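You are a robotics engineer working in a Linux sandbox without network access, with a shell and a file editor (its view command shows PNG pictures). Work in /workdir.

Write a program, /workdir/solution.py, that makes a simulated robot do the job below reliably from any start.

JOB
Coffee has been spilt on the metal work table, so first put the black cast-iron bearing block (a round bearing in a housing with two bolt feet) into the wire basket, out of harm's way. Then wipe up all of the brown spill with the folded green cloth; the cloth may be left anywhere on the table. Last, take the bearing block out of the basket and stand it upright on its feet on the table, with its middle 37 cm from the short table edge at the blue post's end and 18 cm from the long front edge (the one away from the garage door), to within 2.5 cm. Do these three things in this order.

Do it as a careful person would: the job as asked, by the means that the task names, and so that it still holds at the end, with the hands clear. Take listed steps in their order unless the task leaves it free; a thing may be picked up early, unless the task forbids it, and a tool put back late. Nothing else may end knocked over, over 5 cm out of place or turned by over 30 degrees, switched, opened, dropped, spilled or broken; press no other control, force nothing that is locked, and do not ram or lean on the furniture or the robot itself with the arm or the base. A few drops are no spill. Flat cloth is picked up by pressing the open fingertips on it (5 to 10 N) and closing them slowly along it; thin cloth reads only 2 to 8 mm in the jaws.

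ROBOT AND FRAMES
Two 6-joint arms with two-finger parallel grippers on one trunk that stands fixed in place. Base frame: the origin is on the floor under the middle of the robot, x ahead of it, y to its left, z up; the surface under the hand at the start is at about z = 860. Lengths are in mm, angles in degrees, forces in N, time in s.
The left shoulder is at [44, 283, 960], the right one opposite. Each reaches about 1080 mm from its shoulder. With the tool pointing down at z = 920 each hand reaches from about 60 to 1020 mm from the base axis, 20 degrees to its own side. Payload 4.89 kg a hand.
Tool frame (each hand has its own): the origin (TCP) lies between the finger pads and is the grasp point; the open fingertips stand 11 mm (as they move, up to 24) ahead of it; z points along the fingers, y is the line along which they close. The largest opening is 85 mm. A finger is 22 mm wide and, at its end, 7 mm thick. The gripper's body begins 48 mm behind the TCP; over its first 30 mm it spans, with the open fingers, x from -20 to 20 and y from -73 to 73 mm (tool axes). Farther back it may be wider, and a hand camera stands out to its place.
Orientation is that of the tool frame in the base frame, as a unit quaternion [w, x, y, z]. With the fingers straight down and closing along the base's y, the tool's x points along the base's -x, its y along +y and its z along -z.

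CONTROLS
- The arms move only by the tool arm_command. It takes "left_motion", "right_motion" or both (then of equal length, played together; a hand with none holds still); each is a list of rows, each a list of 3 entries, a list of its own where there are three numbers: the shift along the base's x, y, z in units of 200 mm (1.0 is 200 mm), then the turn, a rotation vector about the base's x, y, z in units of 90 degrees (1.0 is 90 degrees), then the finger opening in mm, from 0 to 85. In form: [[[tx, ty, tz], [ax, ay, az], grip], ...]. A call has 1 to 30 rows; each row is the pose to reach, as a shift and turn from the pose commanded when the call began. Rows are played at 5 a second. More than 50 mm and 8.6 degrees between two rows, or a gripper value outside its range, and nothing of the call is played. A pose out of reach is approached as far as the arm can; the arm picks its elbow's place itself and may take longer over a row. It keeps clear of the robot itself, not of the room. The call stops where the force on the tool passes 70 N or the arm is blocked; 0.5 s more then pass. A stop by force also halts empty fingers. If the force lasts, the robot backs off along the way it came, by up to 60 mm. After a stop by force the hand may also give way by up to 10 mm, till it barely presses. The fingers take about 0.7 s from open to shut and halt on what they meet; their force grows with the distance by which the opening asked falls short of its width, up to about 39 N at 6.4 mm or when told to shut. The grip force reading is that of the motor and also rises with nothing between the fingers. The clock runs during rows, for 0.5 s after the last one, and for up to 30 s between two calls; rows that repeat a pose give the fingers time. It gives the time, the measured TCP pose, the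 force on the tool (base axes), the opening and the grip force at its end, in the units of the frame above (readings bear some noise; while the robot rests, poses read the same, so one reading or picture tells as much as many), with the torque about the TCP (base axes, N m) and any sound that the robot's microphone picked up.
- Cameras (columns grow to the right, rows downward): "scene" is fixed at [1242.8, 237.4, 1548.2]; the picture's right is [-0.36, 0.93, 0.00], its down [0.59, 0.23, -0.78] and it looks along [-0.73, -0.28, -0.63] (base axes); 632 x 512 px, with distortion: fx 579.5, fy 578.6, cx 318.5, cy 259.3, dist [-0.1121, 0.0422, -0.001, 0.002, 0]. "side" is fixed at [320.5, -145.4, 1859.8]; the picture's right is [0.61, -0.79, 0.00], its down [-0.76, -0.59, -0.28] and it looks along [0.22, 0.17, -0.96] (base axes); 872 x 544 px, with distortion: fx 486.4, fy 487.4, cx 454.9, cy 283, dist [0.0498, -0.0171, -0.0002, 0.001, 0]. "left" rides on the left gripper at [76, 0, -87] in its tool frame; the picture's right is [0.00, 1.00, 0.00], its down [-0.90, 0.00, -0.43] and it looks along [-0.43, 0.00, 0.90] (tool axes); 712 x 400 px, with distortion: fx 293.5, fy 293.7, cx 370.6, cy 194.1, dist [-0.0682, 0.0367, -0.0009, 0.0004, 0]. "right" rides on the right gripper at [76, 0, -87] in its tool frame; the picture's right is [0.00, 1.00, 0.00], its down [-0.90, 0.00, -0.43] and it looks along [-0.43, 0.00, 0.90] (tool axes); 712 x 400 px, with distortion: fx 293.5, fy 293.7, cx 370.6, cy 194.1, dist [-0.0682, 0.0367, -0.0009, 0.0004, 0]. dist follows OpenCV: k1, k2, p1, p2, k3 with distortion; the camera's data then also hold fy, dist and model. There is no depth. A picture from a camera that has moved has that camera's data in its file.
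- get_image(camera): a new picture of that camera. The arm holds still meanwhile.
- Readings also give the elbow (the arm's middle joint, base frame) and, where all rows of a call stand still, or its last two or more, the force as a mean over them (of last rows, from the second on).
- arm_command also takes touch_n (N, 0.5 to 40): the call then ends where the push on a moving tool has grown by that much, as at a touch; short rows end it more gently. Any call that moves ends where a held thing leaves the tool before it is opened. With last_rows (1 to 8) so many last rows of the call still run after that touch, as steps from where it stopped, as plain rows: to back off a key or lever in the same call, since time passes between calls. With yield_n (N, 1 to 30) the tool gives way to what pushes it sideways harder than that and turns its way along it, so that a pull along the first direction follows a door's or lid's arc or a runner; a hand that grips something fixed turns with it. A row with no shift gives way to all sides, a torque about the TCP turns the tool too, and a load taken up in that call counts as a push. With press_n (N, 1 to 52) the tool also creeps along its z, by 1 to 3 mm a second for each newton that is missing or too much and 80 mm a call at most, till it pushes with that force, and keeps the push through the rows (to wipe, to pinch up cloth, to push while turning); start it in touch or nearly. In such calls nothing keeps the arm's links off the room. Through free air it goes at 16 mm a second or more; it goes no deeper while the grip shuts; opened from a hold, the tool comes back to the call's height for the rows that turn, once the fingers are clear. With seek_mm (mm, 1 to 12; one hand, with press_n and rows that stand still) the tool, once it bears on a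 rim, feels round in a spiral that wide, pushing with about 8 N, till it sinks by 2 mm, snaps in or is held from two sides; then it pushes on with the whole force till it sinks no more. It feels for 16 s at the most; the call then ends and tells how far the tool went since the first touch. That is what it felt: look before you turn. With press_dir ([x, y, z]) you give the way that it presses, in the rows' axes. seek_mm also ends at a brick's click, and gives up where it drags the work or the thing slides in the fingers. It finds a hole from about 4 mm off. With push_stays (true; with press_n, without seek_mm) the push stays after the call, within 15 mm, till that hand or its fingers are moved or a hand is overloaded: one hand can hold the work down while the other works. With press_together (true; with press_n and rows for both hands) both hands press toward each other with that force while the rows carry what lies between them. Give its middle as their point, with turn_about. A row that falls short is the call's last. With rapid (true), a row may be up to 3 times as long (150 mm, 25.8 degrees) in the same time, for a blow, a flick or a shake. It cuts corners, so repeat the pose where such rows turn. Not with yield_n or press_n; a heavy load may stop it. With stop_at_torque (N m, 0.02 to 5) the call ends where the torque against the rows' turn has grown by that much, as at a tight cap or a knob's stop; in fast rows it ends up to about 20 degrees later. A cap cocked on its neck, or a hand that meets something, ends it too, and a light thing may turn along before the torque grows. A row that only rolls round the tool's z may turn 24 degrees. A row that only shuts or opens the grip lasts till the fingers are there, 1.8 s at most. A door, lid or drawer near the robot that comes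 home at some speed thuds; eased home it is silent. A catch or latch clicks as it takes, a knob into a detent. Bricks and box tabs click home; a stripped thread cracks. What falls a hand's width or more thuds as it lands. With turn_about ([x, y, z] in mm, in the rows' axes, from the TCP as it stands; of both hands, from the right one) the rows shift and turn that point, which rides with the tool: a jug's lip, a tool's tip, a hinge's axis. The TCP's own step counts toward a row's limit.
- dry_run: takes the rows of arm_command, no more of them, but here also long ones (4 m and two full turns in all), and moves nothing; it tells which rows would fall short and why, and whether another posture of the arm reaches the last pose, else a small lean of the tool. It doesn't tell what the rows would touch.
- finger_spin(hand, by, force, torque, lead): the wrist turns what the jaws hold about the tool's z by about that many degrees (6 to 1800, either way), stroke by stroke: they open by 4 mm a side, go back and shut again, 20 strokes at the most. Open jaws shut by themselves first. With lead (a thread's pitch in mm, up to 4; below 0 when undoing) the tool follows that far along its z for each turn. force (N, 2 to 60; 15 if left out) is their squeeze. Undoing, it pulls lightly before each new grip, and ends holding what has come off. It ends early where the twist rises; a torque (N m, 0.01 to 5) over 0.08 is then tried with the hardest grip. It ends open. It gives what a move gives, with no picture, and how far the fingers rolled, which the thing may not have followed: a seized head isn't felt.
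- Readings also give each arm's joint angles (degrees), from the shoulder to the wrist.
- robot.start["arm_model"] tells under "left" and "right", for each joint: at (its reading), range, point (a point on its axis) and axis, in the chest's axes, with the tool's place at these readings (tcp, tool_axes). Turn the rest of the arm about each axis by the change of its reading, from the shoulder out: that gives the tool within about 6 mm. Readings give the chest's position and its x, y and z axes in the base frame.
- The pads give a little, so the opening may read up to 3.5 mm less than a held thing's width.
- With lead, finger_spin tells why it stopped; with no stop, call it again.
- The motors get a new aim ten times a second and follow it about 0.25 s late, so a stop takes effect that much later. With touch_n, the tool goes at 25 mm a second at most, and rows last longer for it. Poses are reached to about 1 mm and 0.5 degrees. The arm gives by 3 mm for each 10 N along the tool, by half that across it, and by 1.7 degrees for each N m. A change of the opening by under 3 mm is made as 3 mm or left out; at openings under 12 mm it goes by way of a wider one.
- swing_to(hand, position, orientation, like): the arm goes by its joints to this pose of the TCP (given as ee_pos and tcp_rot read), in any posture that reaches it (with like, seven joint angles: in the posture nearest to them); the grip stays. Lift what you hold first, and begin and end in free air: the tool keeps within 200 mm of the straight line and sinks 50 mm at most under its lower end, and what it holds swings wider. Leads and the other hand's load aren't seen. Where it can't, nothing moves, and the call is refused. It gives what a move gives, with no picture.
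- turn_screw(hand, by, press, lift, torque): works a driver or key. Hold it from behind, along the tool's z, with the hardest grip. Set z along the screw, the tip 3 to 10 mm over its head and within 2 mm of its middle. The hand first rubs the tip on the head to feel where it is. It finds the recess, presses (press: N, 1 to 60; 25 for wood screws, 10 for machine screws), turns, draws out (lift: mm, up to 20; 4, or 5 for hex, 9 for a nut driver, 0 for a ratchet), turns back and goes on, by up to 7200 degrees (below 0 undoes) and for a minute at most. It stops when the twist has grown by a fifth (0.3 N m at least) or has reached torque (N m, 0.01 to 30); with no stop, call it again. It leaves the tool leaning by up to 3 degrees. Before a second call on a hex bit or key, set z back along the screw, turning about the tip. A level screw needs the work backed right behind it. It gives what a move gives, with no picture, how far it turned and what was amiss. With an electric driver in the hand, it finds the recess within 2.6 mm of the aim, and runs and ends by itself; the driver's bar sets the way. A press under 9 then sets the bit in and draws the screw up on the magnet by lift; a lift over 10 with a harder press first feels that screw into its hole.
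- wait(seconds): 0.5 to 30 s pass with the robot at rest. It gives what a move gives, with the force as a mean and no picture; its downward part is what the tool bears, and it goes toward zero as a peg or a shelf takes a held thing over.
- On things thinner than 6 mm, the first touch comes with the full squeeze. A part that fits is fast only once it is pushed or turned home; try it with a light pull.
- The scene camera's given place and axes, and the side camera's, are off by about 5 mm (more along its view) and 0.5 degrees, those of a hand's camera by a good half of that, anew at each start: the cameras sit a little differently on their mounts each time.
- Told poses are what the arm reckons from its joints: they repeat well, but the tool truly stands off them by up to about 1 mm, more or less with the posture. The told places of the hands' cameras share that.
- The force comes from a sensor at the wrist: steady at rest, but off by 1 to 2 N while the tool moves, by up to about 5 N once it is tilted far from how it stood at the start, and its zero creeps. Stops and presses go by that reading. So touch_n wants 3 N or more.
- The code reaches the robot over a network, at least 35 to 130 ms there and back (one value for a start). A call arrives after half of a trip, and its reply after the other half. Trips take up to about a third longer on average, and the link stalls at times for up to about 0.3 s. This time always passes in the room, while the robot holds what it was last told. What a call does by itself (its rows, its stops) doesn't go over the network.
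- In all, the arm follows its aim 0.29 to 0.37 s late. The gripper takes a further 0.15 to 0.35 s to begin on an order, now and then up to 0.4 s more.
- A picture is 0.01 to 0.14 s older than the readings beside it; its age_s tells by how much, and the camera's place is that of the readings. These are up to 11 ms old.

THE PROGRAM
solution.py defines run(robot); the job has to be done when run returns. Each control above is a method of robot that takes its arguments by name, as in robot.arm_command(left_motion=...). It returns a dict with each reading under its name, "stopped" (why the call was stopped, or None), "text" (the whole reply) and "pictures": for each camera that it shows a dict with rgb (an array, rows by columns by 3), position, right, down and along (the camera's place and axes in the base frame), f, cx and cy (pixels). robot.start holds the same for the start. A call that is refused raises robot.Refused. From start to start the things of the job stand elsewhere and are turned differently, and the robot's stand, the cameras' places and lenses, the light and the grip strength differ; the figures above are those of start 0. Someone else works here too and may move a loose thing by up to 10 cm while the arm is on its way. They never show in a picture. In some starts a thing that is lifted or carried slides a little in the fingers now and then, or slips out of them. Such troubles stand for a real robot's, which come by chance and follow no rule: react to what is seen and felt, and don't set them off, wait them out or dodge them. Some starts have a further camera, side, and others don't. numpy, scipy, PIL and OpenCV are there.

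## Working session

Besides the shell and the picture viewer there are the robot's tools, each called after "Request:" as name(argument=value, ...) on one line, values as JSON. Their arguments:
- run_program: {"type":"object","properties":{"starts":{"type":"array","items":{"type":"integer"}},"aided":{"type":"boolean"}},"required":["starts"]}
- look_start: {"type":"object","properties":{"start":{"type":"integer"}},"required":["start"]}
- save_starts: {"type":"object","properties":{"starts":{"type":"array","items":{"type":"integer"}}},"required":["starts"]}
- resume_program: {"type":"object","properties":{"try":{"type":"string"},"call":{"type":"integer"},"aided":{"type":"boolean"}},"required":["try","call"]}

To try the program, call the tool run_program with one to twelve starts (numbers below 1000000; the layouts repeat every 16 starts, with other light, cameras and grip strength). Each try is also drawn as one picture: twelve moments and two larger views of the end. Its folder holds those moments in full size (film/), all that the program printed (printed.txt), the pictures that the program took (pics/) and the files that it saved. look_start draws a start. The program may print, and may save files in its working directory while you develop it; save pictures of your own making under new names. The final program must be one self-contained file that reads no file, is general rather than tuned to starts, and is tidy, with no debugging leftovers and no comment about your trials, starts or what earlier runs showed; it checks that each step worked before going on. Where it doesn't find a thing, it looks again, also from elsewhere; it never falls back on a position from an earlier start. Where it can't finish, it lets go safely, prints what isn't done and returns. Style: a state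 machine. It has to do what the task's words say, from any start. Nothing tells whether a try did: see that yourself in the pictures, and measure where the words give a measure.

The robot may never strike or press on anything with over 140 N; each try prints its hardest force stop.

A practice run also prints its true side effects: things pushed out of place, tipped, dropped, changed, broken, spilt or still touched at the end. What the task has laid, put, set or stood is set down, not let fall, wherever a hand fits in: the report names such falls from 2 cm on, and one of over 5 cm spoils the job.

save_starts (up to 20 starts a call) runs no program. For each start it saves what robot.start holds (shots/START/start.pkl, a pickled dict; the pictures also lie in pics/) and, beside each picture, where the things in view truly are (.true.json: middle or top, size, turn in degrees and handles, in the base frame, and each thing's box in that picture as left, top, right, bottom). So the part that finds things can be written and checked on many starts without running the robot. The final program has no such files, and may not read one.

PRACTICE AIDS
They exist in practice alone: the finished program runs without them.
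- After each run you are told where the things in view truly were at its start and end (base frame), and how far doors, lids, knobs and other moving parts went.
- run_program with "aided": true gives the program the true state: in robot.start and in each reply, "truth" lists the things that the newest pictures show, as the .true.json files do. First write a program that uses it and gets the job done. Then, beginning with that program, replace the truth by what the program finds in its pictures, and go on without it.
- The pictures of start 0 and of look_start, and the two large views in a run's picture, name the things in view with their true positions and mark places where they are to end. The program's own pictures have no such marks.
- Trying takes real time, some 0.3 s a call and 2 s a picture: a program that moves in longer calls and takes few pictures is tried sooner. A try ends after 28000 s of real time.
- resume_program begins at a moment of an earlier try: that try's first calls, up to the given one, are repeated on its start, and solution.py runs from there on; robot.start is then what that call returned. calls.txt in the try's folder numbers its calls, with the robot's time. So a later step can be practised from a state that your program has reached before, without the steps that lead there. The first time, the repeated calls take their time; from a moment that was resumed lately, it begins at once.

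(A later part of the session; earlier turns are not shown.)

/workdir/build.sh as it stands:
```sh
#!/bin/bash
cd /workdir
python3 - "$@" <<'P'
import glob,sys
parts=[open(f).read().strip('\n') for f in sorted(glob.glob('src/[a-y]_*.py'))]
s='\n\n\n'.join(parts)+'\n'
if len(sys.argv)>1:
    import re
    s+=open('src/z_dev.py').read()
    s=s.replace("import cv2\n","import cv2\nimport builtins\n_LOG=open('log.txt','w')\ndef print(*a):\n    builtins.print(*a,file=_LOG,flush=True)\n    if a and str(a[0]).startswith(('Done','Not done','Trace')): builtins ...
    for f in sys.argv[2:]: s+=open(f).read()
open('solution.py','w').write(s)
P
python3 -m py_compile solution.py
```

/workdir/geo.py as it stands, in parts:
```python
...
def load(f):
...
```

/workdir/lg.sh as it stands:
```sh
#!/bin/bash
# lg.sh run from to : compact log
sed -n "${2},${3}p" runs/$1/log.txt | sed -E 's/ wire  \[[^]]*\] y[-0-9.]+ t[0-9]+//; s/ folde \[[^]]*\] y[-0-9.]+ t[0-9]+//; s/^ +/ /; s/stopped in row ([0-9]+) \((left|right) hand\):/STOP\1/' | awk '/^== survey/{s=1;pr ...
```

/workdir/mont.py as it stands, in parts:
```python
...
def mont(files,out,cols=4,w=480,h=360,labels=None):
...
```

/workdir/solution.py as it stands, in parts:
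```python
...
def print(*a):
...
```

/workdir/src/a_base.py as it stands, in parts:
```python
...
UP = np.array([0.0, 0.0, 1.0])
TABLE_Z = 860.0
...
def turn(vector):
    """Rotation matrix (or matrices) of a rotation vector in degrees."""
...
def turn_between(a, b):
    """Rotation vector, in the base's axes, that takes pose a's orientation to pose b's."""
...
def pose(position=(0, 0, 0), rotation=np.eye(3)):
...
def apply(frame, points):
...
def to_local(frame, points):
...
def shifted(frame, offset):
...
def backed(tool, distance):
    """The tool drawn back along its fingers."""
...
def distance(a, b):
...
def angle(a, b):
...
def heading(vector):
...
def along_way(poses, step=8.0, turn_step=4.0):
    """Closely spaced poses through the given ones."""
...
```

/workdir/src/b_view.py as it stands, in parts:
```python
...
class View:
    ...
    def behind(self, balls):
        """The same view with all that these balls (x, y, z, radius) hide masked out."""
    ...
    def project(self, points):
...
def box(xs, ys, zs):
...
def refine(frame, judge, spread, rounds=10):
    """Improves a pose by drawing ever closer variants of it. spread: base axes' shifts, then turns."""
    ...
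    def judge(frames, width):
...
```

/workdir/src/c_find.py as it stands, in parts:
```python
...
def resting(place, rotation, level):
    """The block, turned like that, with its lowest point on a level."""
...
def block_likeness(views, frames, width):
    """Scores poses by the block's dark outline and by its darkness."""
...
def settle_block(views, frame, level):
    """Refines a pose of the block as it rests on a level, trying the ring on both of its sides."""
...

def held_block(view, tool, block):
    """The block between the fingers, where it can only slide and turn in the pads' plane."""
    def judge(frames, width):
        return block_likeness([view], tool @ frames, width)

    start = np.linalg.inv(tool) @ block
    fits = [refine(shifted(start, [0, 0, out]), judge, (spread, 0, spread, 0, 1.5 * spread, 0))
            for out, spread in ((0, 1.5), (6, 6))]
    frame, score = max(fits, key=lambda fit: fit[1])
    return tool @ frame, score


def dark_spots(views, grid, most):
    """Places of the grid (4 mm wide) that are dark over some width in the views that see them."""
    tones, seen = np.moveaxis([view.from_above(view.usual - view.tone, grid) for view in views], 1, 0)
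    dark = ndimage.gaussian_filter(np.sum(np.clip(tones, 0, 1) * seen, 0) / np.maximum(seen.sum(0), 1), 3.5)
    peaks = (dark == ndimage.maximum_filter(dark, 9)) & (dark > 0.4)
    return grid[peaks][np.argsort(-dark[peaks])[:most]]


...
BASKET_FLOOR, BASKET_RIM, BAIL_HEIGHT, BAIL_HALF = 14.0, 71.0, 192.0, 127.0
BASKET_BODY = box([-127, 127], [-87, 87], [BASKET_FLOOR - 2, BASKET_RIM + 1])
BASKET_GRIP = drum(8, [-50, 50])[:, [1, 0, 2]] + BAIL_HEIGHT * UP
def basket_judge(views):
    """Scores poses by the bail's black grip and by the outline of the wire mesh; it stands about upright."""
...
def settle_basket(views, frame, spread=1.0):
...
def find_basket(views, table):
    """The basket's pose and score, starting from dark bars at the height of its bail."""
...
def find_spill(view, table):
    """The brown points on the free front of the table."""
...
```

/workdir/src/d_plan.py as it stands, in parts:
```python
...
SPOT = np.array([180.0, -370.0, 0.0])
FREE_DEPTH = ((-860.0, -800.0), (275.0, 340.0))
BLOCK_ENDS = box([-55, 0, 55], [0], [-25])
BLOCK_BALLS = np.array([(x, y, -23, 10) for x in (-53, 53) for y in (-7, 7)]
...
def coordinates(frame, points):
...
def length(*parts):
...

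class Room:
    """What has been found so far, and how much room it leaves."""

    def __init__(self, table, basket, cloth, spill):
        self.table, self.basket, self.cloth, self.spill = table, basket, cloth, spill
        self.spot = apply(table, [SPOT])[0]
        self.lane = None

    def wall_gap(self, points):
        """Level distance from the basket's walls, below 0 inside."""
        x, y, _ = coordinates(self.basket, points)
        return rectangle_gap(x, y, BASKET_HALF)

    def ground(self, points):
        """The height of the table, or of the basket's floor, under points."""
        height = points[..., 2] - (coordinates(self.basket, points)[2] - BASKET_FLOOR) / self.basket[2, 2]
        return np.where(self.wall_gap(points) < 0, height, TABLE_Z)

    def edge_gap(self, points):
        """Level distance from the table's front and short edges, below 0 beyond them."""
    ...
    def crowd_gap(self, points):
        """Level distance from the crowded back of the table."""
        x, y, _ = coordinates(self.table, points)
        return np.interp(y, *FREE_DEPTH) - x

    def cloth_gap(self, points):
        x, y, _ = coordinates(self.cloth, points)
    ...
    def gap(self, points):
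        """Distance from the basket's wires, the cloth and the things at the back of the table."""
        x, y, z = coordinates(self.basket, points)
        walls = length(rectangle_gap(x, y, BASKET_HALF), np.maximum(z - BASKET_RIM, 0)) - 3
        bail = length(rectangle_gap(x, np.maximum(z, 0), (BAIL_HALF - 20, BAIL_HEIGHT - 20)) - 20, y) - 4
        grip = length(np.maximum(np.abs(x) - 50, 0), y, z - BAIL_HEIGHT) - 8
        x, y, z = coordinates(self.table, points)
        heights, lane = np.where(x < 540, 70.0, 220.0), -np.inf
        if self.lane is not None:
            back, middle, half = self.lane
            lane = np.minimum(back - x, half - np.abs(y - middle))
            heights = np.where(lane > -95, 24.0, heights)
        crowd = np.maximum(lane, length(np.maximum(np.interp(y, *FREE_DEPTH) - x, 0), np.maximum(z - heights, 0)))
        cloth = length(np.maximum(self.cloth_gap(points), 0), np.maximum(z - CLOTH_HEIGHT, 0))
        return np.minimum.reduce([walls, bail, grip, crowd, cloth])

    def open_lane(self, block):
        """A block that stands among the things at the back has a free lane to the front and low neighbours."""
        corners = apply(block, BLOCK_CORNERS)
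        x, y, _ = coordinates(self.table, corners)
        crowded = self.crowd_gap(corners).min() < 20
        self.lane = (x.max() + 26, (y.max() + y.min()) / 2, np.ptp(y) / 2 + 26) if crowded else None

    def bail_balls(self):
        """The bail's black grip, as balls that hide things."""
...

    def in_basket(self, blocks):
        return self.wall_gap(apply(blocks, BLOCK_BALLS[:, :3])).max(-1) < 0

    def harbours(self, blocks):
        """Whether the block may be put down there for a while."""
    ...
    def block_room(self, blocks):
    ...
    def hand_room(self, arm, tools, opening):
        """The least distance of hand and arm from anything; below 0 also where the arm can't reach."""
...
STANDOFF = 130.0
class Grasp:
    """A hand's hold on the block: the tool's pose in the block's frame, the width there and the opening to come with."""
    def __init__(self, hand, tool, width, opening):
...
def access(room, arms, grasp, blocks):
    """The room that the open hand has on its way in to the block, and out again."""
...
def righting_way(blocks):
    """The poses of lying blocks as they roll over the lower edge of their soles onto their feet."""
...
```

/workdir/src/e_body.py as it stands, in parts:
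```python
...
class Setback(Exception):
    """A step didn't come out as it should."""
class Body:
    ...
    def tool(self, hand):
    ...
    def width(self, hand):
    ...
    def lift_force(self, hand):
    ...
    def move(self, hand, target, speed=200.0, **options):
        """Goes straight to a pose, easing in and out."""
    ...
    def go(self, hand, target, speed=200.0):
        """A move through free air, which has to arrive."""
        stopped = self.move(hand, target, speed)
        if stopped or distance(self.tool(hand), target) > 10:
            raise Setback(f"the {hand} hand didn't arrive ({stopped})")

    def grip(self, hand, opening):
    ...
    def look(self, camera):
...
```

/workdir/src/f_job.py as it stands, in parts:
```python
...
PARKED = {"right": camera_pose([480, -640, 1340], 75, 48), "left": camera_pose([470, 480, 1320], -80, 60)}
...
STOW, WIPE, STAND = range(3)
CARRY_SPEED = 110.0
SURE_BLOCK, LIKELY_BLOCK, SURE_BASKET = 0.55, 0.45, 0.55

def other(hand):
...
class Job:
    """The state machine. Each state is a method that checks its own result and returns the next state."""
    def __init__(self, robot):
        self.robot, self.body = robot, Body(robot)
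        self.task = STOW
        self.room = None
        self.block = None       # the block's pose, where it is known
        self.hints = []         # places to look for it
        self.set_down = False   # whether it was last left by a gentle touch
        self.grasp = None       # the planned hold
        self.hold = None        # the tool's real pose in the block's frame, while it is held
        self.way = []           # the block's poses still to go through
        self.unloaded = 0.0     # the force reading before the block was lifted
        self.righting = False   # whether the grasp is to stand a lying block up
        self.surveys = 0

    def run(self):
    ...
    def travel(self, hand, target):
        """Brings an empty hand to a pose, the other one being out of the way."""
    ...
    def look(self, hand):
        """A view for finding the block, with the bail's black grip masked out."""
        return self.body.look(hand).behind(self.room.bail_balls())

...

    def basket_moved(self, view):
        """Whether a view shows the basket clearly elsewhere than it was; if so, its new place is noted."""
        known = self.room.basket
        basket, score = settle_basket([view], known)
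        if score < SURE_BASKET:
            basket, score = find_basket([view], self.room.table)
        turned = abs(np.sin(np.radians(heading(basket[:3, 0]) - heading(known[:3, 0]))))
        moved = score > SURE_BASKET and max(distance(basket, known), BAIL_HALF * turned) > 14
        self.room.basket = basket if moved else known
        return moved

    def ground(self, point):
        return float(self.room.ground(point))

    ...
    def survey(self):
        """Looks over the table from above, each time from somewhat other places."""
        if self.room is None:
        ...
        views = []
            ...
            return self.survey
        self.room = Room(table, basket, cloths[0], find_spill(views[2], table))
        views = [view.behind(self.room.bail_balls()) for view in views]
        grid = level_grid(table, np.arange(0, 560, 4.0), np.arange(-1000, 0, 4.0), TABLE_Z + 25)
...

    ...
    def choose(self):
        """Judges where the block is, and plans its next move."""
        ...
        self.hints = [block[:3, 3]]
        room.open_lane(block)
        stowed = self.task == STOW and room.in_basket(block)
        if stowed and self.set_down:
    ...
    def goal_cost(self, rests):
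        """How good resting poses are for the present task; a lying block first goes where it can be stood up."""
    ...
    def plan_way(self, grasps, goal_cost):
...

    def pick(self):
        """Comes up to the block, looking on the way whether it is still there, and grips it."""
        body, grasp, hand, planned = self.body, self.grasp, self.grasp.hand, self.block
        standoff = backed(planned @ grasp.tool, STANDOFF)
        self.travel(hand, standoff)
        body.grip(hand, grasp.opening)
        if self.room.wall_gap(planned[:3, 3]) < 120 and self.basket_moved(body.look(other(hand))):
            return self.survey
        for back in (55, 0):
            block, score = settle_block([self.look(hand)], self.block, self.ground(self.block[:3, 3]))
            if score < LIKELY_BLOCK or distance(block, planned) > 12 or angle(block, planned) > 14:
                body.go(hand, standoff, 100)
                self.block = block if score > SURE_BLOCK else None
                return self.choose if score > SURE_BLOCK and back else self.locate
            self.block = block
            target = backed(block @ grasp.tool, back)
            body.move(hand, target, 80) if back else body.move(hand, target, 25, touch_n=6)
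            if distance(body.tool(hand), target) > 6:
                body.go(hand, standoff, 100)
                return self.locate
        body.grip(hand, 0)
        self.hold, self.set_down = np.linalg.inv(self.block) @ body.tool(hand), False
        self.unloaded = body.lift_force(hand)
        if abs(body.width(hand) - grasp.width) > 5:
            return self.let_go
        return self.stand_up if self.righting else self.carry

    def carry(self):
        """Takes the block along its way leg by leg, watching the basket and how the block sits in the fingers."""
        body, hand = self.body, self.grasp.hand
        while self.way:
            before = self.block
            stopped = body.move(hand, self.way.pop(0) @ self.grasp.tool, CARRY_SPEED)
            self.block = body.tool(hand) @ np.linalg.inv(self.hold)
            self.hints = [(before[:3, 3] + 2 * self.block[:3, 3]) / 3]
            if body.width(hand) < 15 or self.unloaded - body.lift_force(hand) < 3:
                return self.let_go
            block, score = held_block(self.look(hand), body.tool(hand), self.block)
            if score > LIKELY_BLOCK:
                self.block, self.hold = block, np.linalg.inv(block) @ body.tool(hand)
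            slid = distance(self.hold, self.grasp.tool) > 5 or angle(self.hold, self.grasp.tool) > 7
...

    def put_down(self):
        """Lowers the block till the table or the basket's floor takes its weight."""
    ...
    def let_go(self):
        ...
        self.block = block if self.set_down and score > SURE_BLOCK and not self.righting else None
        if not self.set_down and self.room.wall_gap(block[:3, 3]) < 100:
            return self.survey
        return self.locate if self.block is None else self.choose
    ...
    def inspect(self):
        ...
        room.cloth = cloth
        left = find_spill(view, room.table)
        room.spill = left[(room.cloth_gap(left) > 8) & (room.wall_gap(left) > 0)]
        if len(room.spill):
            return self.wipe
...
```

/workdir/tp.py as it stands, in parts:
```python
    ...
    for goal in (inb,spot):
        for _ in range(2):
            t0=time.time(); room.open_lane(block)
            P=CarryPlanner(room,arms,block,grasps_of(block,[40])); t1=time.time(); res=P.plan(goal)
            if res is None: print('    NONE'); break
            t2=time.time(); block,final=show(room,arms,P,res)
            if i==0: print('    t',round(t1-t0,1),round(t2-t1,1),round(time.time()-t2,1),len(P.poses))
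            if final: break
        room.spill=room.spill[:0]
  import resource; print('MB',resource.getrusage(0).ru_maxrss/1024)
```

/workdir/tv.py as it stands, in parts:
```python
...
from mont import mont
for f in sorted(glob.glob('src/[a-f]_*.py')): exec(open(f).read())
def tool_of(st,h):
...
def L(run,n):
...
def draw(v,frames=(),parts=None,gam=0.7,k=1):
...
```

View /workdir/v/a.png

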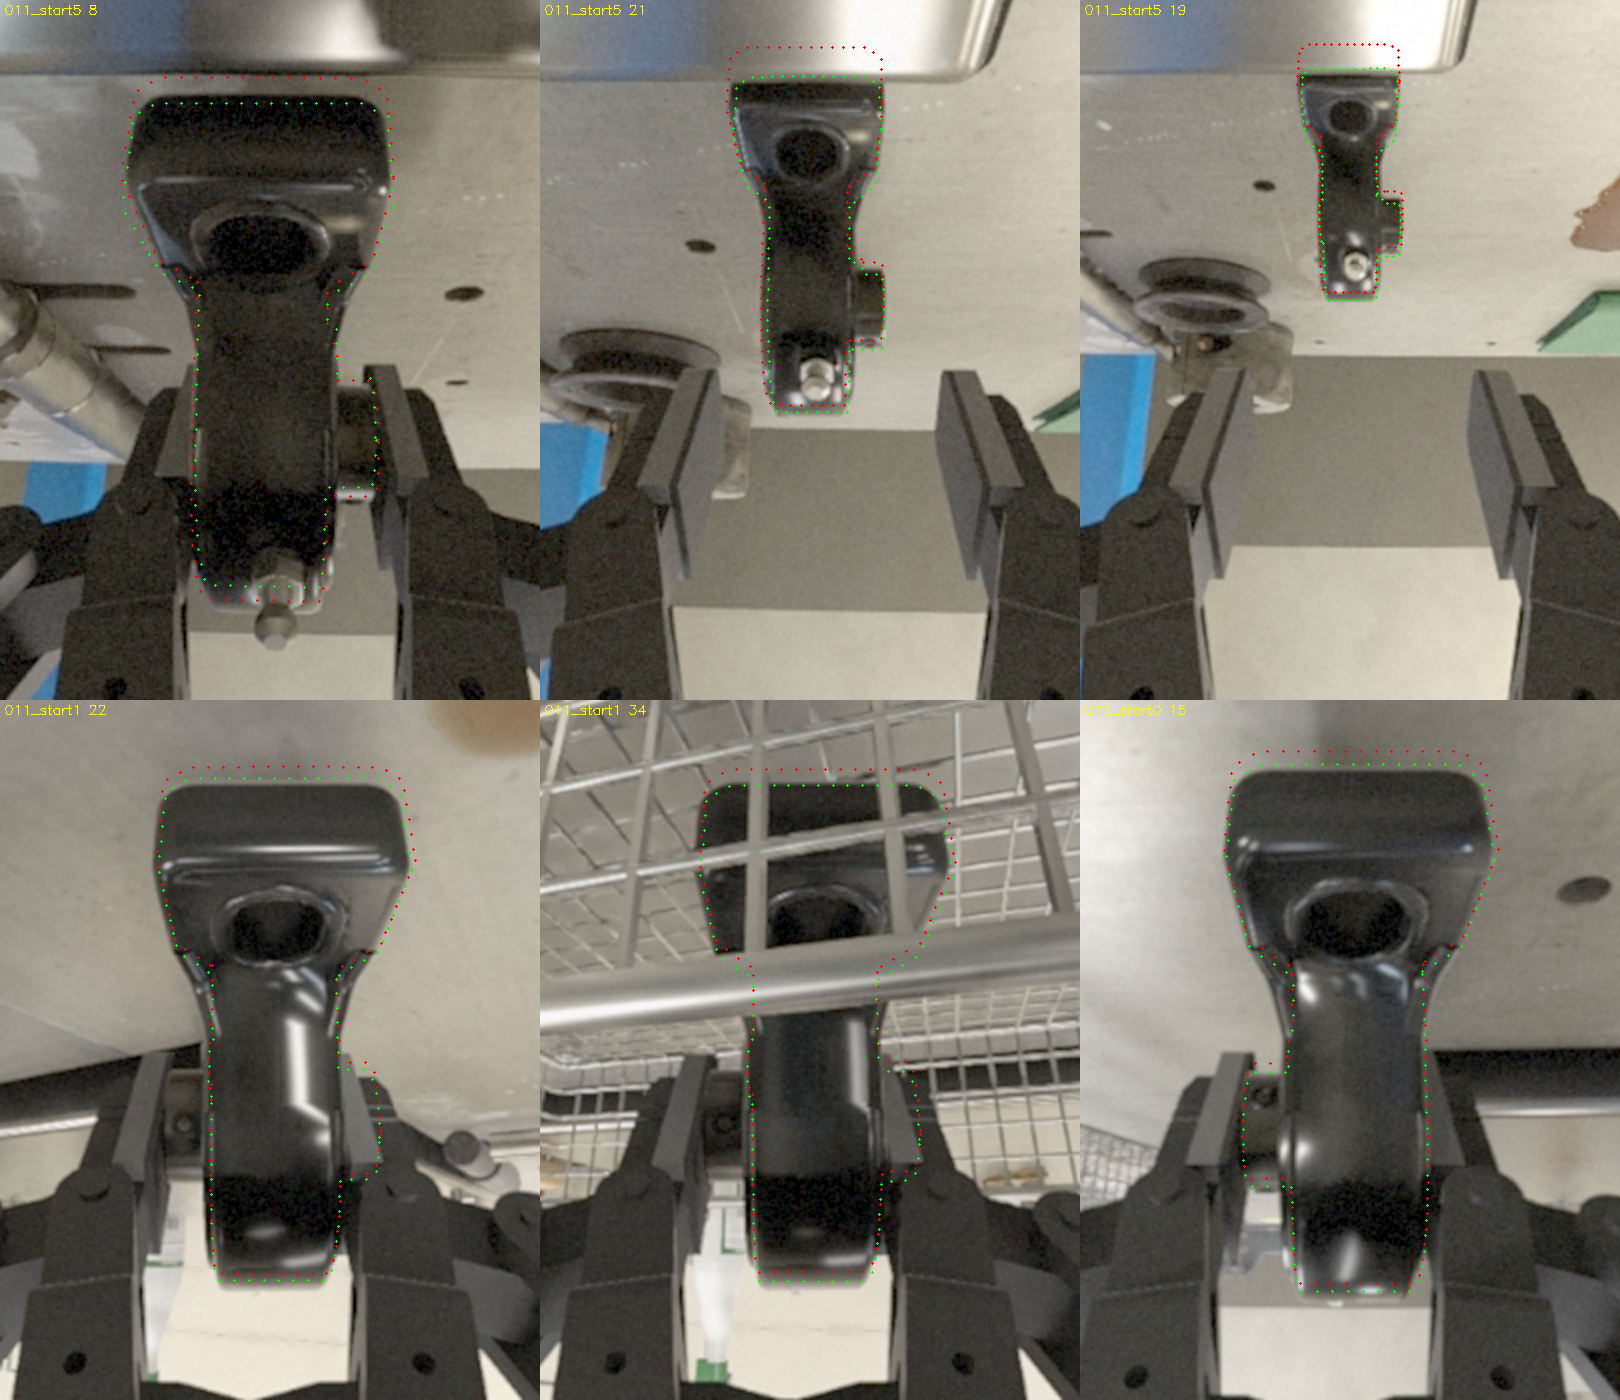

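```bash
cd /workdir && cat > t1.py <<'E'
exec(open('tv.py').read())
for r in ('011_start0','011_start1','011_start5','011_start6'):
    last=None;k=0
    for n in range(len(glob.glob('runs/%s/L*.pkl'%r))):
        d=pickle.load(open('runs/%s/L%03d.pkl'%(r,n),'rb'))
        if d['room'] is None or distance(d['tool'],PARKED[d['cam']])>10: continue
        k+=1
        if k%3!=1: continue
        v=L(r,n); B=v.room.basket; judge=basket_judge([v])
        F,s=refine(B,judge,(6,6,0,0,0,3),8)
        G,s2=settle_basket([v],B)
        print(r,n,d['cam'],'known %.2f wide %.2f'%(judge(B[None],2.)[0],judge(B[None],6.)[0]),'planar',(F-B)[:3,3].round(),'%.1f %.2f'%(angle(F,B),s),'free',(G-B)[:3,3].round(),'%.2f'%s2)
E
python3 t1.py; cat > t2.py <<'E'
exec(open('tv.py').read())
ims=[];lab=[]
for r,n in (('011_start1',42),('011_start1',23),('011_start5',9),('011_start0',10)):
    v=L(r,n); G,_=settle_basket([v],v.room.basket); im=draw(v,[v.room.basket,G],[BASKET_BODY,BASKET_GRIP],k=3); c=v.project(v.room.basket[:3,3]+60*UP).astype(int)*3
    ims.append(im[max(c[1]-250,0):c[1]+250,c[0]-350:c[0]+350]); lab.append('%s %d'%(r,n))
mont(ims,'v/a.png',2,700,500,lab)
E
python3 t2.py
```

```text
011_start0 10 right known 0.76 wide 0.67 planar [ 0. -1.  0.] 0.0 0.77 free [ 0. -3.  1.] 0.78
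011_start1 9 right known 0.62 wide 0.62 planar [ 0. -1.  0.] 0.4 0.64 free [-0. -3.  2.] 0.65
011_start1 23 right known 0.58 wide 0.55 planar [-0. -0.  0.] 0.3 0.59 free [-2. -4.  5.] 0.64
011_start1 29 right known 0.67 wide 0.67 planar [-0.  0.  0.] 0.3 0.68 free [-1. -3.  4.] 0.72
011_start1 42 left known 0.55 wide 0.62 planar [-1.  4.  0.] 0.2 0.58 free [-3. 12.  7.] 0.65
011_start1 67 left known 0.56 wide 0.62 planar [-1.  7.  0.] 0.6 0.63 free [-3. 16.  6.] 0.66
011_start1 91 left known 0.57 wide 0.65 planar [-2.  6.  0.] 0.1 0.63 free [-4. 12.  5.] 0.67
011_start5 9 left known 0.15 wide 0.17 planar [-10.   0.   0.] 0.2 0.76 free [-13.   8.   4.] 0.82
011_start6 9 right known 0.70 wide 0.75 planar [2. 0. 0.] 0.2 0.73 free [-1. -5.  6.] 0.77
```

View /workdir/v/a.png

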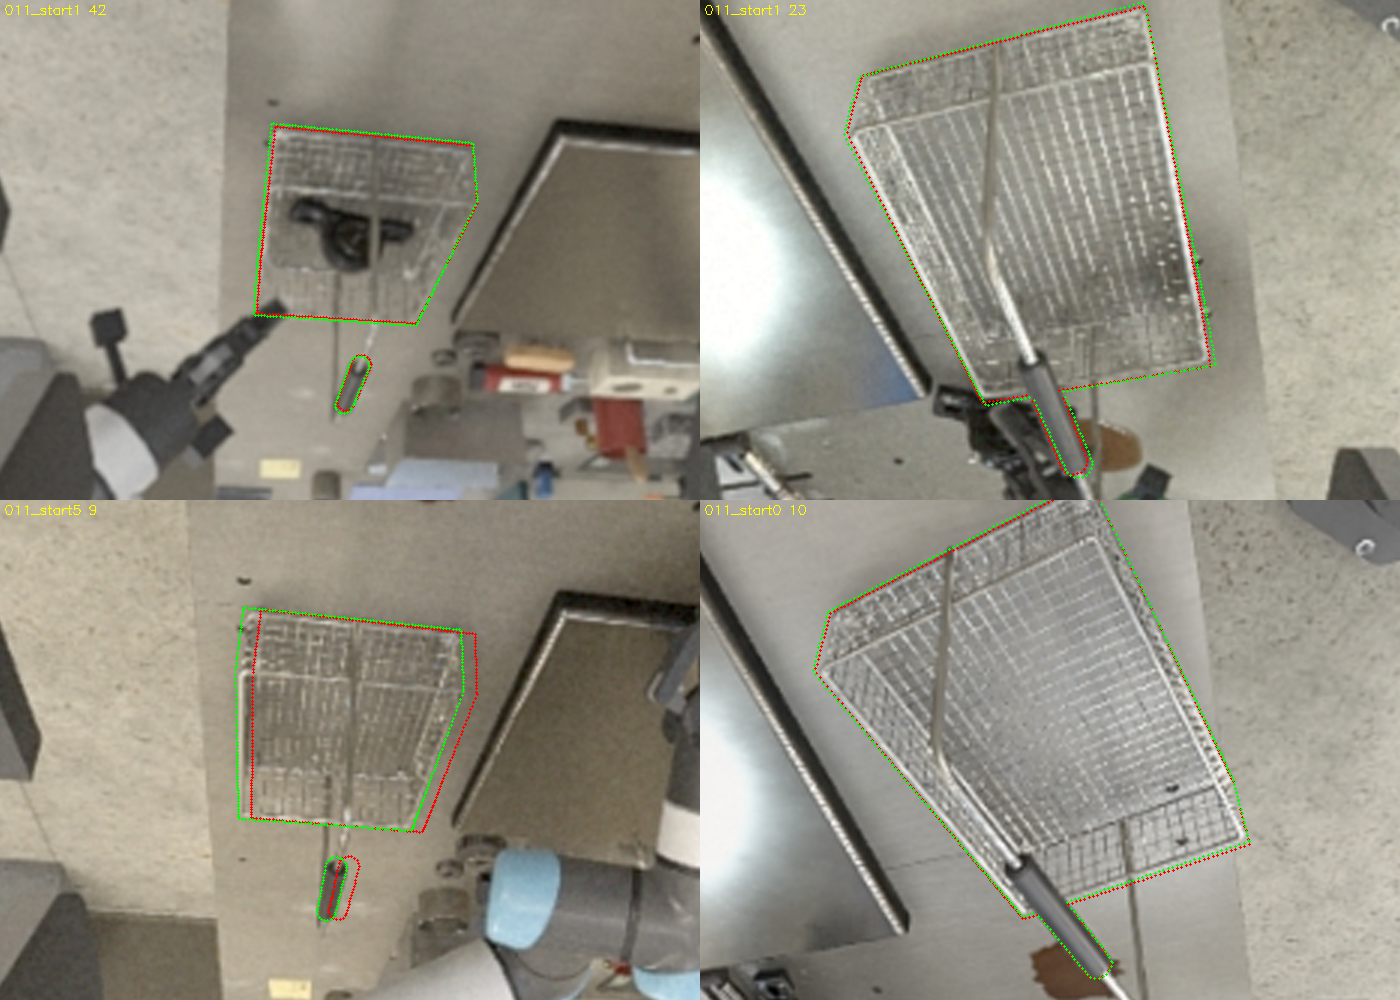

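```bash
cd /workdir && python3 - <<'E'
import re
p='src/d_plan.py'; s=open(p).read()
s=s.replace('''FREE_DEPTH = ((-860.0, -800.0), (275.0, 340.0))
''','''# Zones to keep out of at the back of the table, in its frame: least x, least y, greatest y, height.
LID = (276, -855, -433, 26)
CROWD = [LID, (485, -855, -433, 55), (290, -1500, -855, 70), (366, -258, -166, 25), (365, -140, 0, 66),
         (468, -433, 0, 28), (540, -1500, 0, 220)]
''')
s=s.replace('''class Room:
''','''def zone_gap(zone, x, y, z=0.0):
    front, right, left, height = zone
    return length(np.maximum(front - x, 0), np.maximum(np.maximum(right - y, y - left), 0), np.maximum(z - height, 0))


class Room:
''')
s=s.replace('''        self.lane = None

    def wall_gap''','''
    def wall_gap''')
s=s.replace('''        """The height of the table, or of the basket's floor, under points."""
        height = points[..., 2] - (coordinates(self.basket, points)[2] - BASKET_FLOOR) / self.basket[2, 2]
        return np.where(self.wall_gap(points) < 0, height, TABLE_Z)
''','''        """The height of the table, the steel lid or the basket's floor under points."""
        floor = points[..., 2] - (coordinates(self.basket, points)[2] - BASKET_FLOOR) / self.basket[2, 2]
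        on_lid = zone_gap(LID, *coordinates(self.table, points)[:2]) == 0
        return np.where(self.wall_gap(points) < 0, floor, TABLE_Z + LID[3] * on_lid)
''')
s=s.replace('''        return np.interp(y, *FREE_DEPTH) - x

''','''        return np.minimum.reduce([zone_gap(zone, x, y) for zone in CROWD])

''')
a=s.index("        heights, lane = np.where"); b=s.index("        cloth = length(np.maximum(self.cloth_gap")
s=s[:a]+s[b:]
s=s.replace("return np.minimum.reduce([walls, bail, grip, crowd, cloth])","return np.minimum.reduce([walls, bail, grip, cloth] + [zone_gap(zone, x, y, z) for zone in CROWD])")
a=s.index("    def open_lane"); b=s.index("    def in_basket")
s=s[:a]+'''    def black_parts(self):
        """The bail's grip and the lid's seal, which could be taken for the block, as balls that hide things."""
        front, right, left, height = LID
        grip = apply(self.basket, box(np.linspace(-48, 48, 13), [0], [BAIL_HEIGHT]))
        seal = np.vstack([box([front + 11], np.arange(left - 11, right, -10), [height / 2]),
                          box(np.arange(front + 11, 560, 10), [left - 11], [height / 2])])
        centres = np.vstack([grip, apply(self.table, seal)])
        return np.column_stack([centres, np.full(len(centres), 14.0)])

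    def bare(self, points):
        """Those of the points that lie on the bare table."""
        return points[(self.cloth_gap(points) > 8) & (self.wall_gap(points) > 0) & (self.crowd_gap(points) > 5)]

'''+s[b:]
open(p,'w').write(s)

p='src/e_body.py'; s=open(p).read()
s=s.replace('''        stopped = self.move(hand, target, speed)
        if stopped or distance(self.tool(hand), target) > 10:
            raise Setback(f"the {hand} hand didn't arrive ({stopped})")
''','''        for _ in range(2):
            stopped = self.move(hand, target, speed)
            if stopped:
                raise Setback(f"the {hand} hand was stopped: {stopped}")
            if distance(self.tool(hand), target) < 8:
                return
        raise Setback(f"the {hand} hand didn't arrive")
''')
open(p,'w').write(s)

p='src/c_find.py'; s=open(p).read()
a=s.index("def held_block"); b=s.index("def dark_spots")
s=s[:a]+'''def held_block(view, tool, block):
    """The block between the fingers, where it can only slide and turn in the pads' plane, and seldom does."""
    start = np.linalg.inv(tool) @ block

    def judge(frames, width):
        slide = np.linalg.norm(frames[:, :3, 3] - start[:3, 3], axis=1)
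        twist = np.linalg.norm(turn_between(start, frames), axis=1)
        return block_likeness([view], tool @ frames, width) - 0.01 * np.minimum(np.hypot(slide, twist), 12)

    fits = [refine(shifted(start, [0, 0, out]), judge, (spread, 0, spread, 0, 1.5 * spread, 0))
            for out, spread in ((0, 1.5), (6, 6))]
    frame, score = max(fits, key=lambda fit: fit[1])
    return tool @ frame, score


'''+s[b:]
open(p,'w').write(s)

p='src/f_job.py'; s=open(p).read()
s=s.replace('''        """A view for finding the block, with the bail's black grip masked out."""
        return self.body.look(hand).behind(self.room.bail_balls())''','''        """A view for finding the block, with other black things masked out."""
        return self.body.look(hand).behind(self.room.black_parts())''')
s=s.replace("views = [view.behind(self.room.bail_balls()) for view in views]","views = [view.behind(self.room.black_parts()) for view in views]")
a=s.index("    def basket_moved"); b=s.index("    def ground(self")
s=s[:a]+'''    def basket_moved(self, view):
        """Whether a view shows the basket clearly elsewhere than it was; if so, its new place is noted."""
        known = self.room.basket
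        basket, score = refine(known, basket_judge([view]), (6, 6, 0, 0, 0, 3), 8)
        if score < LIKELY_BASKET:
            basket, score = find_basket([view], self.room.table)
        turned = abs(np.sin(np.radians(heading(basket[:3, 0]) - heading(known[:3, 0]))))
        doubt = 0.025 * np.linalg.norm(view.place - known[:3, 3])
        if score > LIKELY_BASKET and max(distance(basket, known), BAIL_HALF * turned) > doubt:
            self.room.basket, self.surveyed = basket, False
        return not self.surveyed

'''+s[b:]
s=s.replace("SURE_BLOCK, LIKELY_BLOCK, SURE_BASKET = 0.55, 0.45, 0.55","SURE_BLOCK, LIKELY_BLOCK, SURE_BASKET, LIKELY_BASKET = 0.55, 0.45, 0.55, 0.5")
s=s.replace('''        self.surveys = 0
''','''        self.surveyed = False   # whether the room is still as the last survey found it
        self.surveys = 0
''')
s=s.replace('''        self.room = Room(table, basket, cloths[0], find_spill(views[2], table))
''','''        self.room, self.surveyed = Room(table, basket, cloths[0]), True
        self.room.spill = self.room.bare(find_spill(views[2], table))
''')
s=s.replace("        room.open_lane(block)\n","")
s=s.replace('''        left = find_spill(view, room.table)
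        room.spill = left[(room.cloth_gap(left) > 8) & (room.wall_gap(left) > 0)]
''','''        room.spill = room.bare(find_spill(view, room.table))
''')
a=s.index("    def pick(self)"); b=s.index("    def put_down")
s=s[:a]+'''    def pick(self):
        """Comes up to the block, looking on the way whether it is still there, and grips it."""
        body, grasp, hand, planned = self.body, self.grasp, self.grasp.hand, self.block
        standoff = backed(planned @ grasp.tool, STANDOFF)
        self.travel(hand, standoff)
        body.grip(hand, grasp.opening)
        self.unloaded = body.lift_force(hand)
        if self.room.wall_gap(planned[:3, 3]) < 120 and self.basket_moved(body.look(other(hand))):
            return self.survey
        for back, speed, guard in ((55, 80, {}), (0, 25, {"touch_n": 6})):
            block, score = settle_block([self.look(hand)], self.block, self.ground(self.block[:3, 3]))
            arrived = score > LIKELY_BLOCK and distance(block, planned) < 12 and angle(block, planned) < 14
            if arrived:
                self.block = block
                body.move(hand, backed(block @ grasp.tool, back), speed, **guard)
                arrived = distance(body.tool(hand), backed(block @ grasp.tool, back)) < 6
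            if not arrived:
                body.go(hand, standoff, 100)
                return self.locate
        body.grip(hand, 0)
        self.hold, self.set_down = np.linalg.inv(self.block) @ body.tool(hand), False
        if abs(body.width(hand) - grasp.width) > 5:
            return self.let_go
        return self.stand_up if self.righting else self.carry

    def carry(self):
        """Takes the block along its way leg by leg, watching the basket and how the block sits in the fingers."""
        body, hand = self.body, self.grasp.hand
        while self.way:
            before, start = self.block, body.tool(hand)
            stopped = body.move(hand, self.way.pop(0) @ self.grasp.tool, CARRY_SPEED)
            self.block = body.tool(hand) @ np.linalg.inv(self.hold)
            self.hints = [(before[:3, 3] + 2 * self.block[:3, 3]) / 3]
            loose = abs(body.width(hand) - self.grasp.width) > 5
            borne = self.unloaded - body.lift_force(hand) > 2.5
            if body.width(hand) < 15 or (loose and not borne):
                return self.let_go
            if stopped or not borne:
                body.move(hand, start, CARRY_SPEED)
                self.block, self.surveyed = body.tool(hand) @ np.linalg.inv(self.hold), False
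            block, score = held_block(self.look(hand), body.tool(hand), self.block)
            if score > LIKELY_BLOCK:
                self.block, self.hold = block, np.linalg.inv(block) @ body.tool(hand)
            slid = distance(self.hold, self.grasp.tool) > 8 or angle(self.hold, self.grasp.tool) > 9
            entering = self.task == STOW and self.way and not self.room.in_basket(self.block)
            if entering and self.surveyed and self.basket_moved(body.look(other(hand))):
                return self.replan
            if slid or loose or stopped or not borne:
                return self.replan
        return self.put_down

    def replan(self):
        """Plans anew with the hold as it is now: to the goal if that is near, else to a place to grip again."""
        room = self.room

        def cost(rests):
            pause = np.where(room.harbours(rests) | (room.in_basket(rests) & room.in_basket(self.block)), 400, np.inf)
            return np.minimum(pause, self.goal_cost(rests)) if self.surveyed else pause

        self.grasp = Grasp(self.grasp.hand, self.hold, self.body.width(self.grasp.hand), self.grasp.opening)
        self.plan_way([self.grasp], cost)
        return self.carry

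'''+s[b:]
s=s.replace('''        if not self.set_down and self.room.wall_gap(block[:3, 3]) < 100:
''','''        if not self.surveyed or (not self.set_down and self.room.wall_gap(block[:3, 3]) < 100):
''')
open(p,'w').write(s)
p='src/d_plan.py'; s=open(p).read()
s=s.replace('''    def __init__(self, table, basket, cloth, spill):
        self.table, self.basket, self.cloth, self.spill = table, basket, cloth, spill
''','''    def __init__(self, table, basket, cloth):
        self.table, self.basket, self.cloth, self.spill = table, basket, cloth, np.zeros((0, 3))
''')
open(p,'w').write(s)
E
cat tp.py
```

```text
import pickle,json,glob,time,sys
for f in sorted(glob.glob('src/[a-d]_*.py')): exec(open(f).read())
def layout(i):
    s=pickle.load(open(f'shots/{i}/start.pkl','rb')); th={}
    for f in glob.glob(f'shots/{i}/pics/*.true.json'):
        for t in json.load(open(f))['things']: th[t['name'][:5]+('_top' if 'top' in t else '')]=t
    st=th['table_top']['top']; table=pose([st[0]-135,st[1]+784,860])
    b=th['wire ']; basket=pose([*b['centre'][:2],860],turn((b['yaw']+90)*UP))
    c=th['folde']; cloth=pose([*c['centre'][:2],860],turn(c['yaw']*UP))
    k=th['black']; block=pose([*k['centre'][:2],892],turn(90*UP))
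    spill=apply(table,[[160+45*np.cos(a),-314+45*np.sin(a),0] for a in np.arange(0,6.3,0.3)])
    return s,Room(table,basket,cloth,spill),block
def show(room,arms,P,res):
    g,way,final=res; way=P.straightened(g,way)
    D=along_way(way)
    print('    ',g.hand,'final' if final else 'RELAY','hand %.0f block %.0f edge %.0f'%(room.hand_room(arms[g.hand],D@g.tool,31).min(),room.block_room(D).min(),room.edge_gap(D[:,:3,3]).min()),
      ' '.join('(%d,%d,%d|%d)'%(*to_local(room.table,w[:3,3])[:2],w[2,3]-892,heading((w@g.tool)[:3,2])) for w in way))
    r=P.lowered(way[-1]); print('        rest in basket frame',np.round(to_local(room.basket,r[:3,3])),'yaw %.0f'%(heading((r@g.tool)[:3,2])-heading(room.basket[:3,0])),'access %.0f'%access(room,arms,g,r[None])[0]) if room.wall_gap(r[:3,3])<0 else None
    return r,final
if __name__=='__main__':
  for i in map(int,sys.argv[1:]):
    s,room,block=layout(i); arms={h:Arm(s,h) for h in HANDS}
    print(i,'basket',np.round(to_local(room.table,room.basket[:3,3])[:2]),round(heading(room.basket[:3,0])%180),'table',room.table[:2,3])
    def inb(r): return np.where(room.wall_gap(r[:,:3,3])<-20,3*np.linalg.norm((r[:,:3,3]-room.basket[:3,3])[:,:2],axis=1),np.inf)
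    def spot(r):
        d=np.linalg.norm((r[:,:3,3]-room.spot)[:,:2],axis=1); return np.where(d<13,d,np.inf)
    for goal in (inb,spot):
        for _ in range(2):
            t0=time.time(); room.open_lane(block)
            P=CarryPlanner(room,arms,block,grasps_of(block,[40])); t1=time.time(); res=P.plan(goal)
            if res is None: print('    NONE'); break
            t2=time.time(); block,final=show(room,arms,P,res)
            if i==0: print('    t',round(t1-t0,1),round(t2-t1,1),round(time.time()-t2,1),len(P.poses))
            if final: break
        room.spill=room.spill[:0]
  import resource; print('MB',resource.getrusage(0).ru_maxrss/1024)
```

```bash
cd /workdir && cat > tp.py <<'E'
import pickle,json,glob,time,sys
for f in sorted(glob.glob('src/[a-f]_*.py')): exec(open(f).read())
def layout(i):
    s=pickle.load(open(f'shots/{i}/start.pkl','rb')); th={}
    for f in glob.glob(f'shots/{i}/pics/*.true.json'):
        for t in json.load(open(f))['things']: th[t['name'][:5]+('_top' if 'top' in t else '')]=t
    st=th['table_top']['top']; table=pose([st[0]-135,st[1]+784,860])
    b=th['wire ']; basket=pose([*b['centre'][:2],860],turn((b['yaw']+90)*UP))
    c=th['folde']; cloth=pose([*c['centre'][:2],860],turn(c['yaw']*UP))
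    k=th['black']; block=pose([*k['centre'][:2],892],turn(90*UP))
    room=Room(table,basket,cloth)
    room.spill=apply(table,[[160+45*np.cos(a),-314+45*np.sin(a),0] for a in np.arange(0,6.3,0.3)])
    class R: start=s; Refused=KeyError
    j=Job(R); j.room=room; j.block=block; j.surveyed=True
    return j
def show(j,quiet=False):
    room,g,way=j.room,j.grasp,j.way; D=along_way(way)
    if not quiet: print('    ',g.hand,'acc %.0f hand %.0f block %.0f edge %.0f'%(access(room,j.body.arms,g,j.block[None])[0],room.hand_room(j.body.arms[g.hand],D@g.tool,g.width).min(),room.block_room(D).min(),room.edge_gap(D[:,:3,3]).min()),
      ' '.join('(%d,%d,%d|%d)'%(*to_local(room.table,w[:3,3])[:2],w[2,3]-892,heading((w@g.tool)[:3,2])) for w in way))
    w=way[-1]; j.block=resting(w[:3,3],w[:3,:3],j.ground(w[:3,3])); j.set_down=True
def play_out(j,quiet=False):
    n=0
    for _ in range(7):
        try: st=j.choose().__name__
        except Setback as e: return 'FAIL task %d after %d'%(j.task,n)
        if st=='wipe': j.task=STAND; j.room.spill=j.room.spill[:0]; j.room.cloth[:3,3]=apply(j.room.table,[[170,-115,0]])[0]
        elif st=='finish': return 'ok %d'%n
        elif j.righting:
            j.block=righting_way(j.block[None])[-1][0]; n+=1
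            if not quiet: print('     right',j.grasp.hand)
        else: show(j,quiet); n+=1
    return 'LOOP'
if __name__=='__main__':
  for i in map(int,sys.argv[1:]):
    j=layout(i); room=j.room; t0=time.time()
    print(i,'basket',np.round(to_local(room.table,room.basket[:3,3])[:2]),round(heading(room.basket[:3,0])%180),'table',room.table[:2,3])
    print('    ',play_out(j),'%.0f s'%(time.time()-t0))
E
(python3 tp.py 0 1 2 3 4 5 6 7 > o1.txt & python3 tp.py 8 9 10 11 12 13 14 15 > o2.txt; wait); cat o1.txt o2.txt | cut -c1-230
```

```text
0 basket [ 109. -643.] 103 table [440. 364.]
     left acc 6 hand 9 block 11 edge 109 (436,-353,15|-91) (351,-340,15|-122) (273,-358,15|-122) (228,-451,15|-91) (212,-520,96|-91) (117,-608,96|-152) (109,-643,29|-136)
     left acc 9 hand 9 block 11 edge 109 (109,-643,29|-137) (113,-592,96|-152) (161,-515,96|-152) (166,-465,96|-152) (180,-370,15|-152)
     ok 2 6 s
1 basket [ 130. -624.] 90 table [440. 364.]
     left acc 15 hand 11 block 14 edge 82 (418,-352,15|-90) (354,-352,15|-45) (226,-384,15|0) (162,-400,15|-30) (114,-400,15|-75) (82,-432,96|-75) (82,-464,96|-75) (82,-512,96|-45) (114,-560,96|-15) (130,-576,73|-15) (130,-624,29|
     right acc 21 hand 11 block 14 edge 82 (130,-624,29|-15) (130,-576,73|-15) (114,-560,96|-15) (82,-512,96|-45) (82,-464,96|-75) (82,-432,96|-75) (114,-400,15|-75) (180,-370,15|-75)
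     ok 2 5 s
2 basket [ 130. -624.] 90 table [490. 414.]
     left acc 6 hand 11 block 14 edge 82 (434,-352,15|-90) (370,-352,15|-45) (226,-384,15|0) (162,-400,15|-30) (114,-400,15|-75) (82,-432,96|-75) (82,-464,96|-75) (82,-512,96|-45) (114,-560,96|-15) (130,-576,73|-15) (130,-624,29|-
     left acc 21 hand 11 block 14 edge 82 (130,-624,29|-15) (130,-576,73|-15) (114,-560,96|-15) (82,-512,96|-45) (82,-464,96|-75) (82,-432,96|-75) (114,-400,15|-75) (180,-370,15|-75)
     ok 2 5 s
3 basket [ 111. -609.] 27 table [490. 364.]
     left acc 6 hand 12 block 14 edge 111 (431,-356,15|-93) (388,-342,15|-78) (245,-379,15|-2) (202,-400,15|-2) (159,-458,96|-18) (139,-594,96|-63) (111,-609,29|-63)
     left acc 24 hand 12 block 14 edge 111 (111,-609,29|-62) (139,-594,96|-62) (159,-458,96|-17) (180,-370,15|-17)
     ok 2 6 s
4 basket [ 116. -621.] 5 table [390. 314.]
     left acc 15 hand 13 block 17 edge 105 (412,-338,15|-85) (284,-349,15|-115) (117,-460,15|-160) (104,-493,96|-160) (114,-605,96|-100) (116,-621,73|-85) (116,-621,29|-85)
     left acc 24 hand 13 block 18 edge 102 (116,-621,29|-85) (116,-621,73|-85) (114,-605,96|-100) (104,-493,96|-160) (102,-461,15|-160) (180,-370,15|-160)
     ok 2 6 s
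5 basket [ 130. -624.] 90 table [390. 414.]
     left acc 15 hand 13 block 18 edge 130 (418,-352,15|-90) (290,-352,15|-120) (226,-416,15|-150) (210,-432,96|-150) (210,-480,96|-135) (130,-576,96|179) (130,-592,29|179) (130,-624,29|-150)
     left acc 9 hand 13 block 18 edge 130 (130,-624,29|-150) (130,-592,29|179) (130,-576,96|179) (210,-480,96|-135) (210,-448,96|-135) (180,-370,15|-150)
     ok 2 6 s
6 basket [  96. -603.] 4 table [490. 364.]
     left acc 6 hand 11 block 15 edge 96 (431,-354,15|-86) (398,-341,15|-86) (254,-351,15|-86) (163,-421,15|-131) (132,-440,96|-131) (143,-599,96|-101) (96,-603,29|-101)
     left acc 21 hand 11 block 18 edge 96 (96,-603,29|-101) (143,-599,96|-101) (133,-456,96|-116) (180,-370,15|-131)
     ok 2 5 s
7 basket [ 101. -615.] 66 table [440. 414.]
     left acc 6 hand 11 block 13 edge 86 (426,-356,15|-84) (396,-343,15|-69) (261,-371,15|6) (205,-381,15|6) (127,-398,15|-39) (106,-407,96|-54) (86,-450,96|-69) (120,-571,96|-39) (101,-615,29|-39)
     right acc 21 hand 11 block 16 edge 95 (101,-615,29|-39) (120,-571,73|-39) (112,-550,96|-39) (94,-472,96|-69) (99,-421,96|-69) (180,-370,15|-54)
     ok 2 5 s
8 basket [ 130. -624.] 90 table [440. 314.]
     left acc 15 hand 11 block 14 edge 82 (418,-336,15|-90) (242,-384,15|0) (194,-384,15|0) (114,-400,15|-75) (82,-432,96|-75) (82,-464,96|-75) (82,-512,96|-45) (114,-560,96|-15) (130,-576,73|-15) (130,-624,29|-15)
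     right acc 21 hand 11 block 14 edge 82 (130,-624,29|-15) (130,-576,73|-15) (114,-560,96|-15) (82,-512,96|-45) (82,-464,96|-75) (82,-432,96|-75) (114,-400,15|-75) (180,-370,15|-75)
     ok 2 6 s
9 basket [ 113. -634.] 14 table [440. 414.]
     left acc 6 hand 11 block 11 edge 113 (439,-354,15|-91) (419,-343,15|-91) (307,-354,15|-136) (136,-463,15|-151) (128,-498,96|-151) (159,-622,96|-91) (113,-634,29|-91)
     left acc 21 hand 11 block 18 edge 113 (113,-634,29|-91) (159,-622,96|-91) (128,-498,96|-151) (120,-467,15|-151) (180,-370,15|-151)
     ok 2 6 s
10 basket [ 112. -623.] 82 table [440. 364.]
     right acc 10 hand 13 block 10 edge 119 (425,-343,15|96) (294,-357,29|141) (220,-541,96|126) (134,-577,96|156) (118,-575,29|156)
     right acc 23 hand 13 block 10 edge 119 (118,-575,29|156) (134,-577,96|156) (220,-541,96|126) (227,-493,96|111) (233,-446,51|111) (180,-370,15|126)
     ok 2 5 s
11 basket [  96. -610.] 103 table [440. 364.]
     left acc 6 hand 11 block 17 edge 85 (430,-352,15|-92) (345,-338,15|-122) (149,-416,15|-167) (153,-432,96|-167) (148,-482,96|-152) (97,-544,96|-167) (85,-563,73|-167) (88,-578,29|-152)
     left acc 18 hand 10 block 17 edge 85 (88,-578,29|-152) (85,-563,96|-167) (148,-482,96|-152) (157,-448,96|-167) (180,-370,15|-152)
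     ok 2 5 s
12 basket [ 128. -636.] 92 table [440. 364.]
     left acc 15 hand 11 block 14 edge 73 (405,-338,15|-88) (261,-343,15|-88) (104,-412,15|-72) (73,-445,96|-72) (74,-477,96|-72) (93,-557,96|-28) (126,-588,73|-13) (128,-636,29|-13)
     right acc 21 hand 11 block 14 edge 73 (128,-636,29|-13) (126,-588,73|-13) (93,-557,96|-28) (74,-477,96|-73) (73,-445,96|-73) (104,-412,15|-73) (180,-370,15|-73)
     ok 2 6 s
13 basket [ 118. -639.] 96 table [390. 364.]
     left acc 6 hand 9 block 11 edge 118 (425,-349,15|-84) (314,-360,15|-144) (223,-418,15|-144) (195,-453,96|-159) (185,-519,96|-159) (128,-589,96|-159) (118,-639,29|-144)
     left acc 9 hand 9 block 11 edge 118 (118,-639,29|-144) (128,-589,96|-159) (185,-519,96|-159) (196,-469,96|-159) (191,-422,15|-159) (180,-370,15|-159)
     ok 2 6 s
14 basket [ 121. -608.] 124 table [440. 364.]
     left acc 15 hand 10 block 12 edge 94 (412,-353,15|-86) (345,-340,15|-116) (159,-408,15|-176) (142,-439,96|-176) (133,-483,96|-161) (94,-568,96|-146) (121,-608,29|-131)
     left acc 23 hand 13 block 18 edge 94 (121,-608,29|-131) (103,-581,29|-146) (94,-568,73|-146) (98,-545,96|-146) (129,-505,96|-146) (146,-417,96|-176) (180,-370,15|-146)
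     ok 2 5 s
15 basket [ 125. -612.] 65 table [390. 414.]
     left acc 15 hand 11 block 15 edge 107 (425,-346,15|-84) (233,-379,15|5) (169,-403,15|-24) (120,-433,96|-39) (106,-462,96|-55) (145,-568,96|-39) (125,-612,29|-39)
     right acc 21 hand 11 block 17 edge 107 (125,-612,29|-40) (145,-568,96|-40) (106,-462,96|-54) (126,-418,96|-54) (180,-370,15|-54)
     ok 2 5 s
```

```bash
cd /workdir && ./build.sh dev
```

```text
(no output)
```

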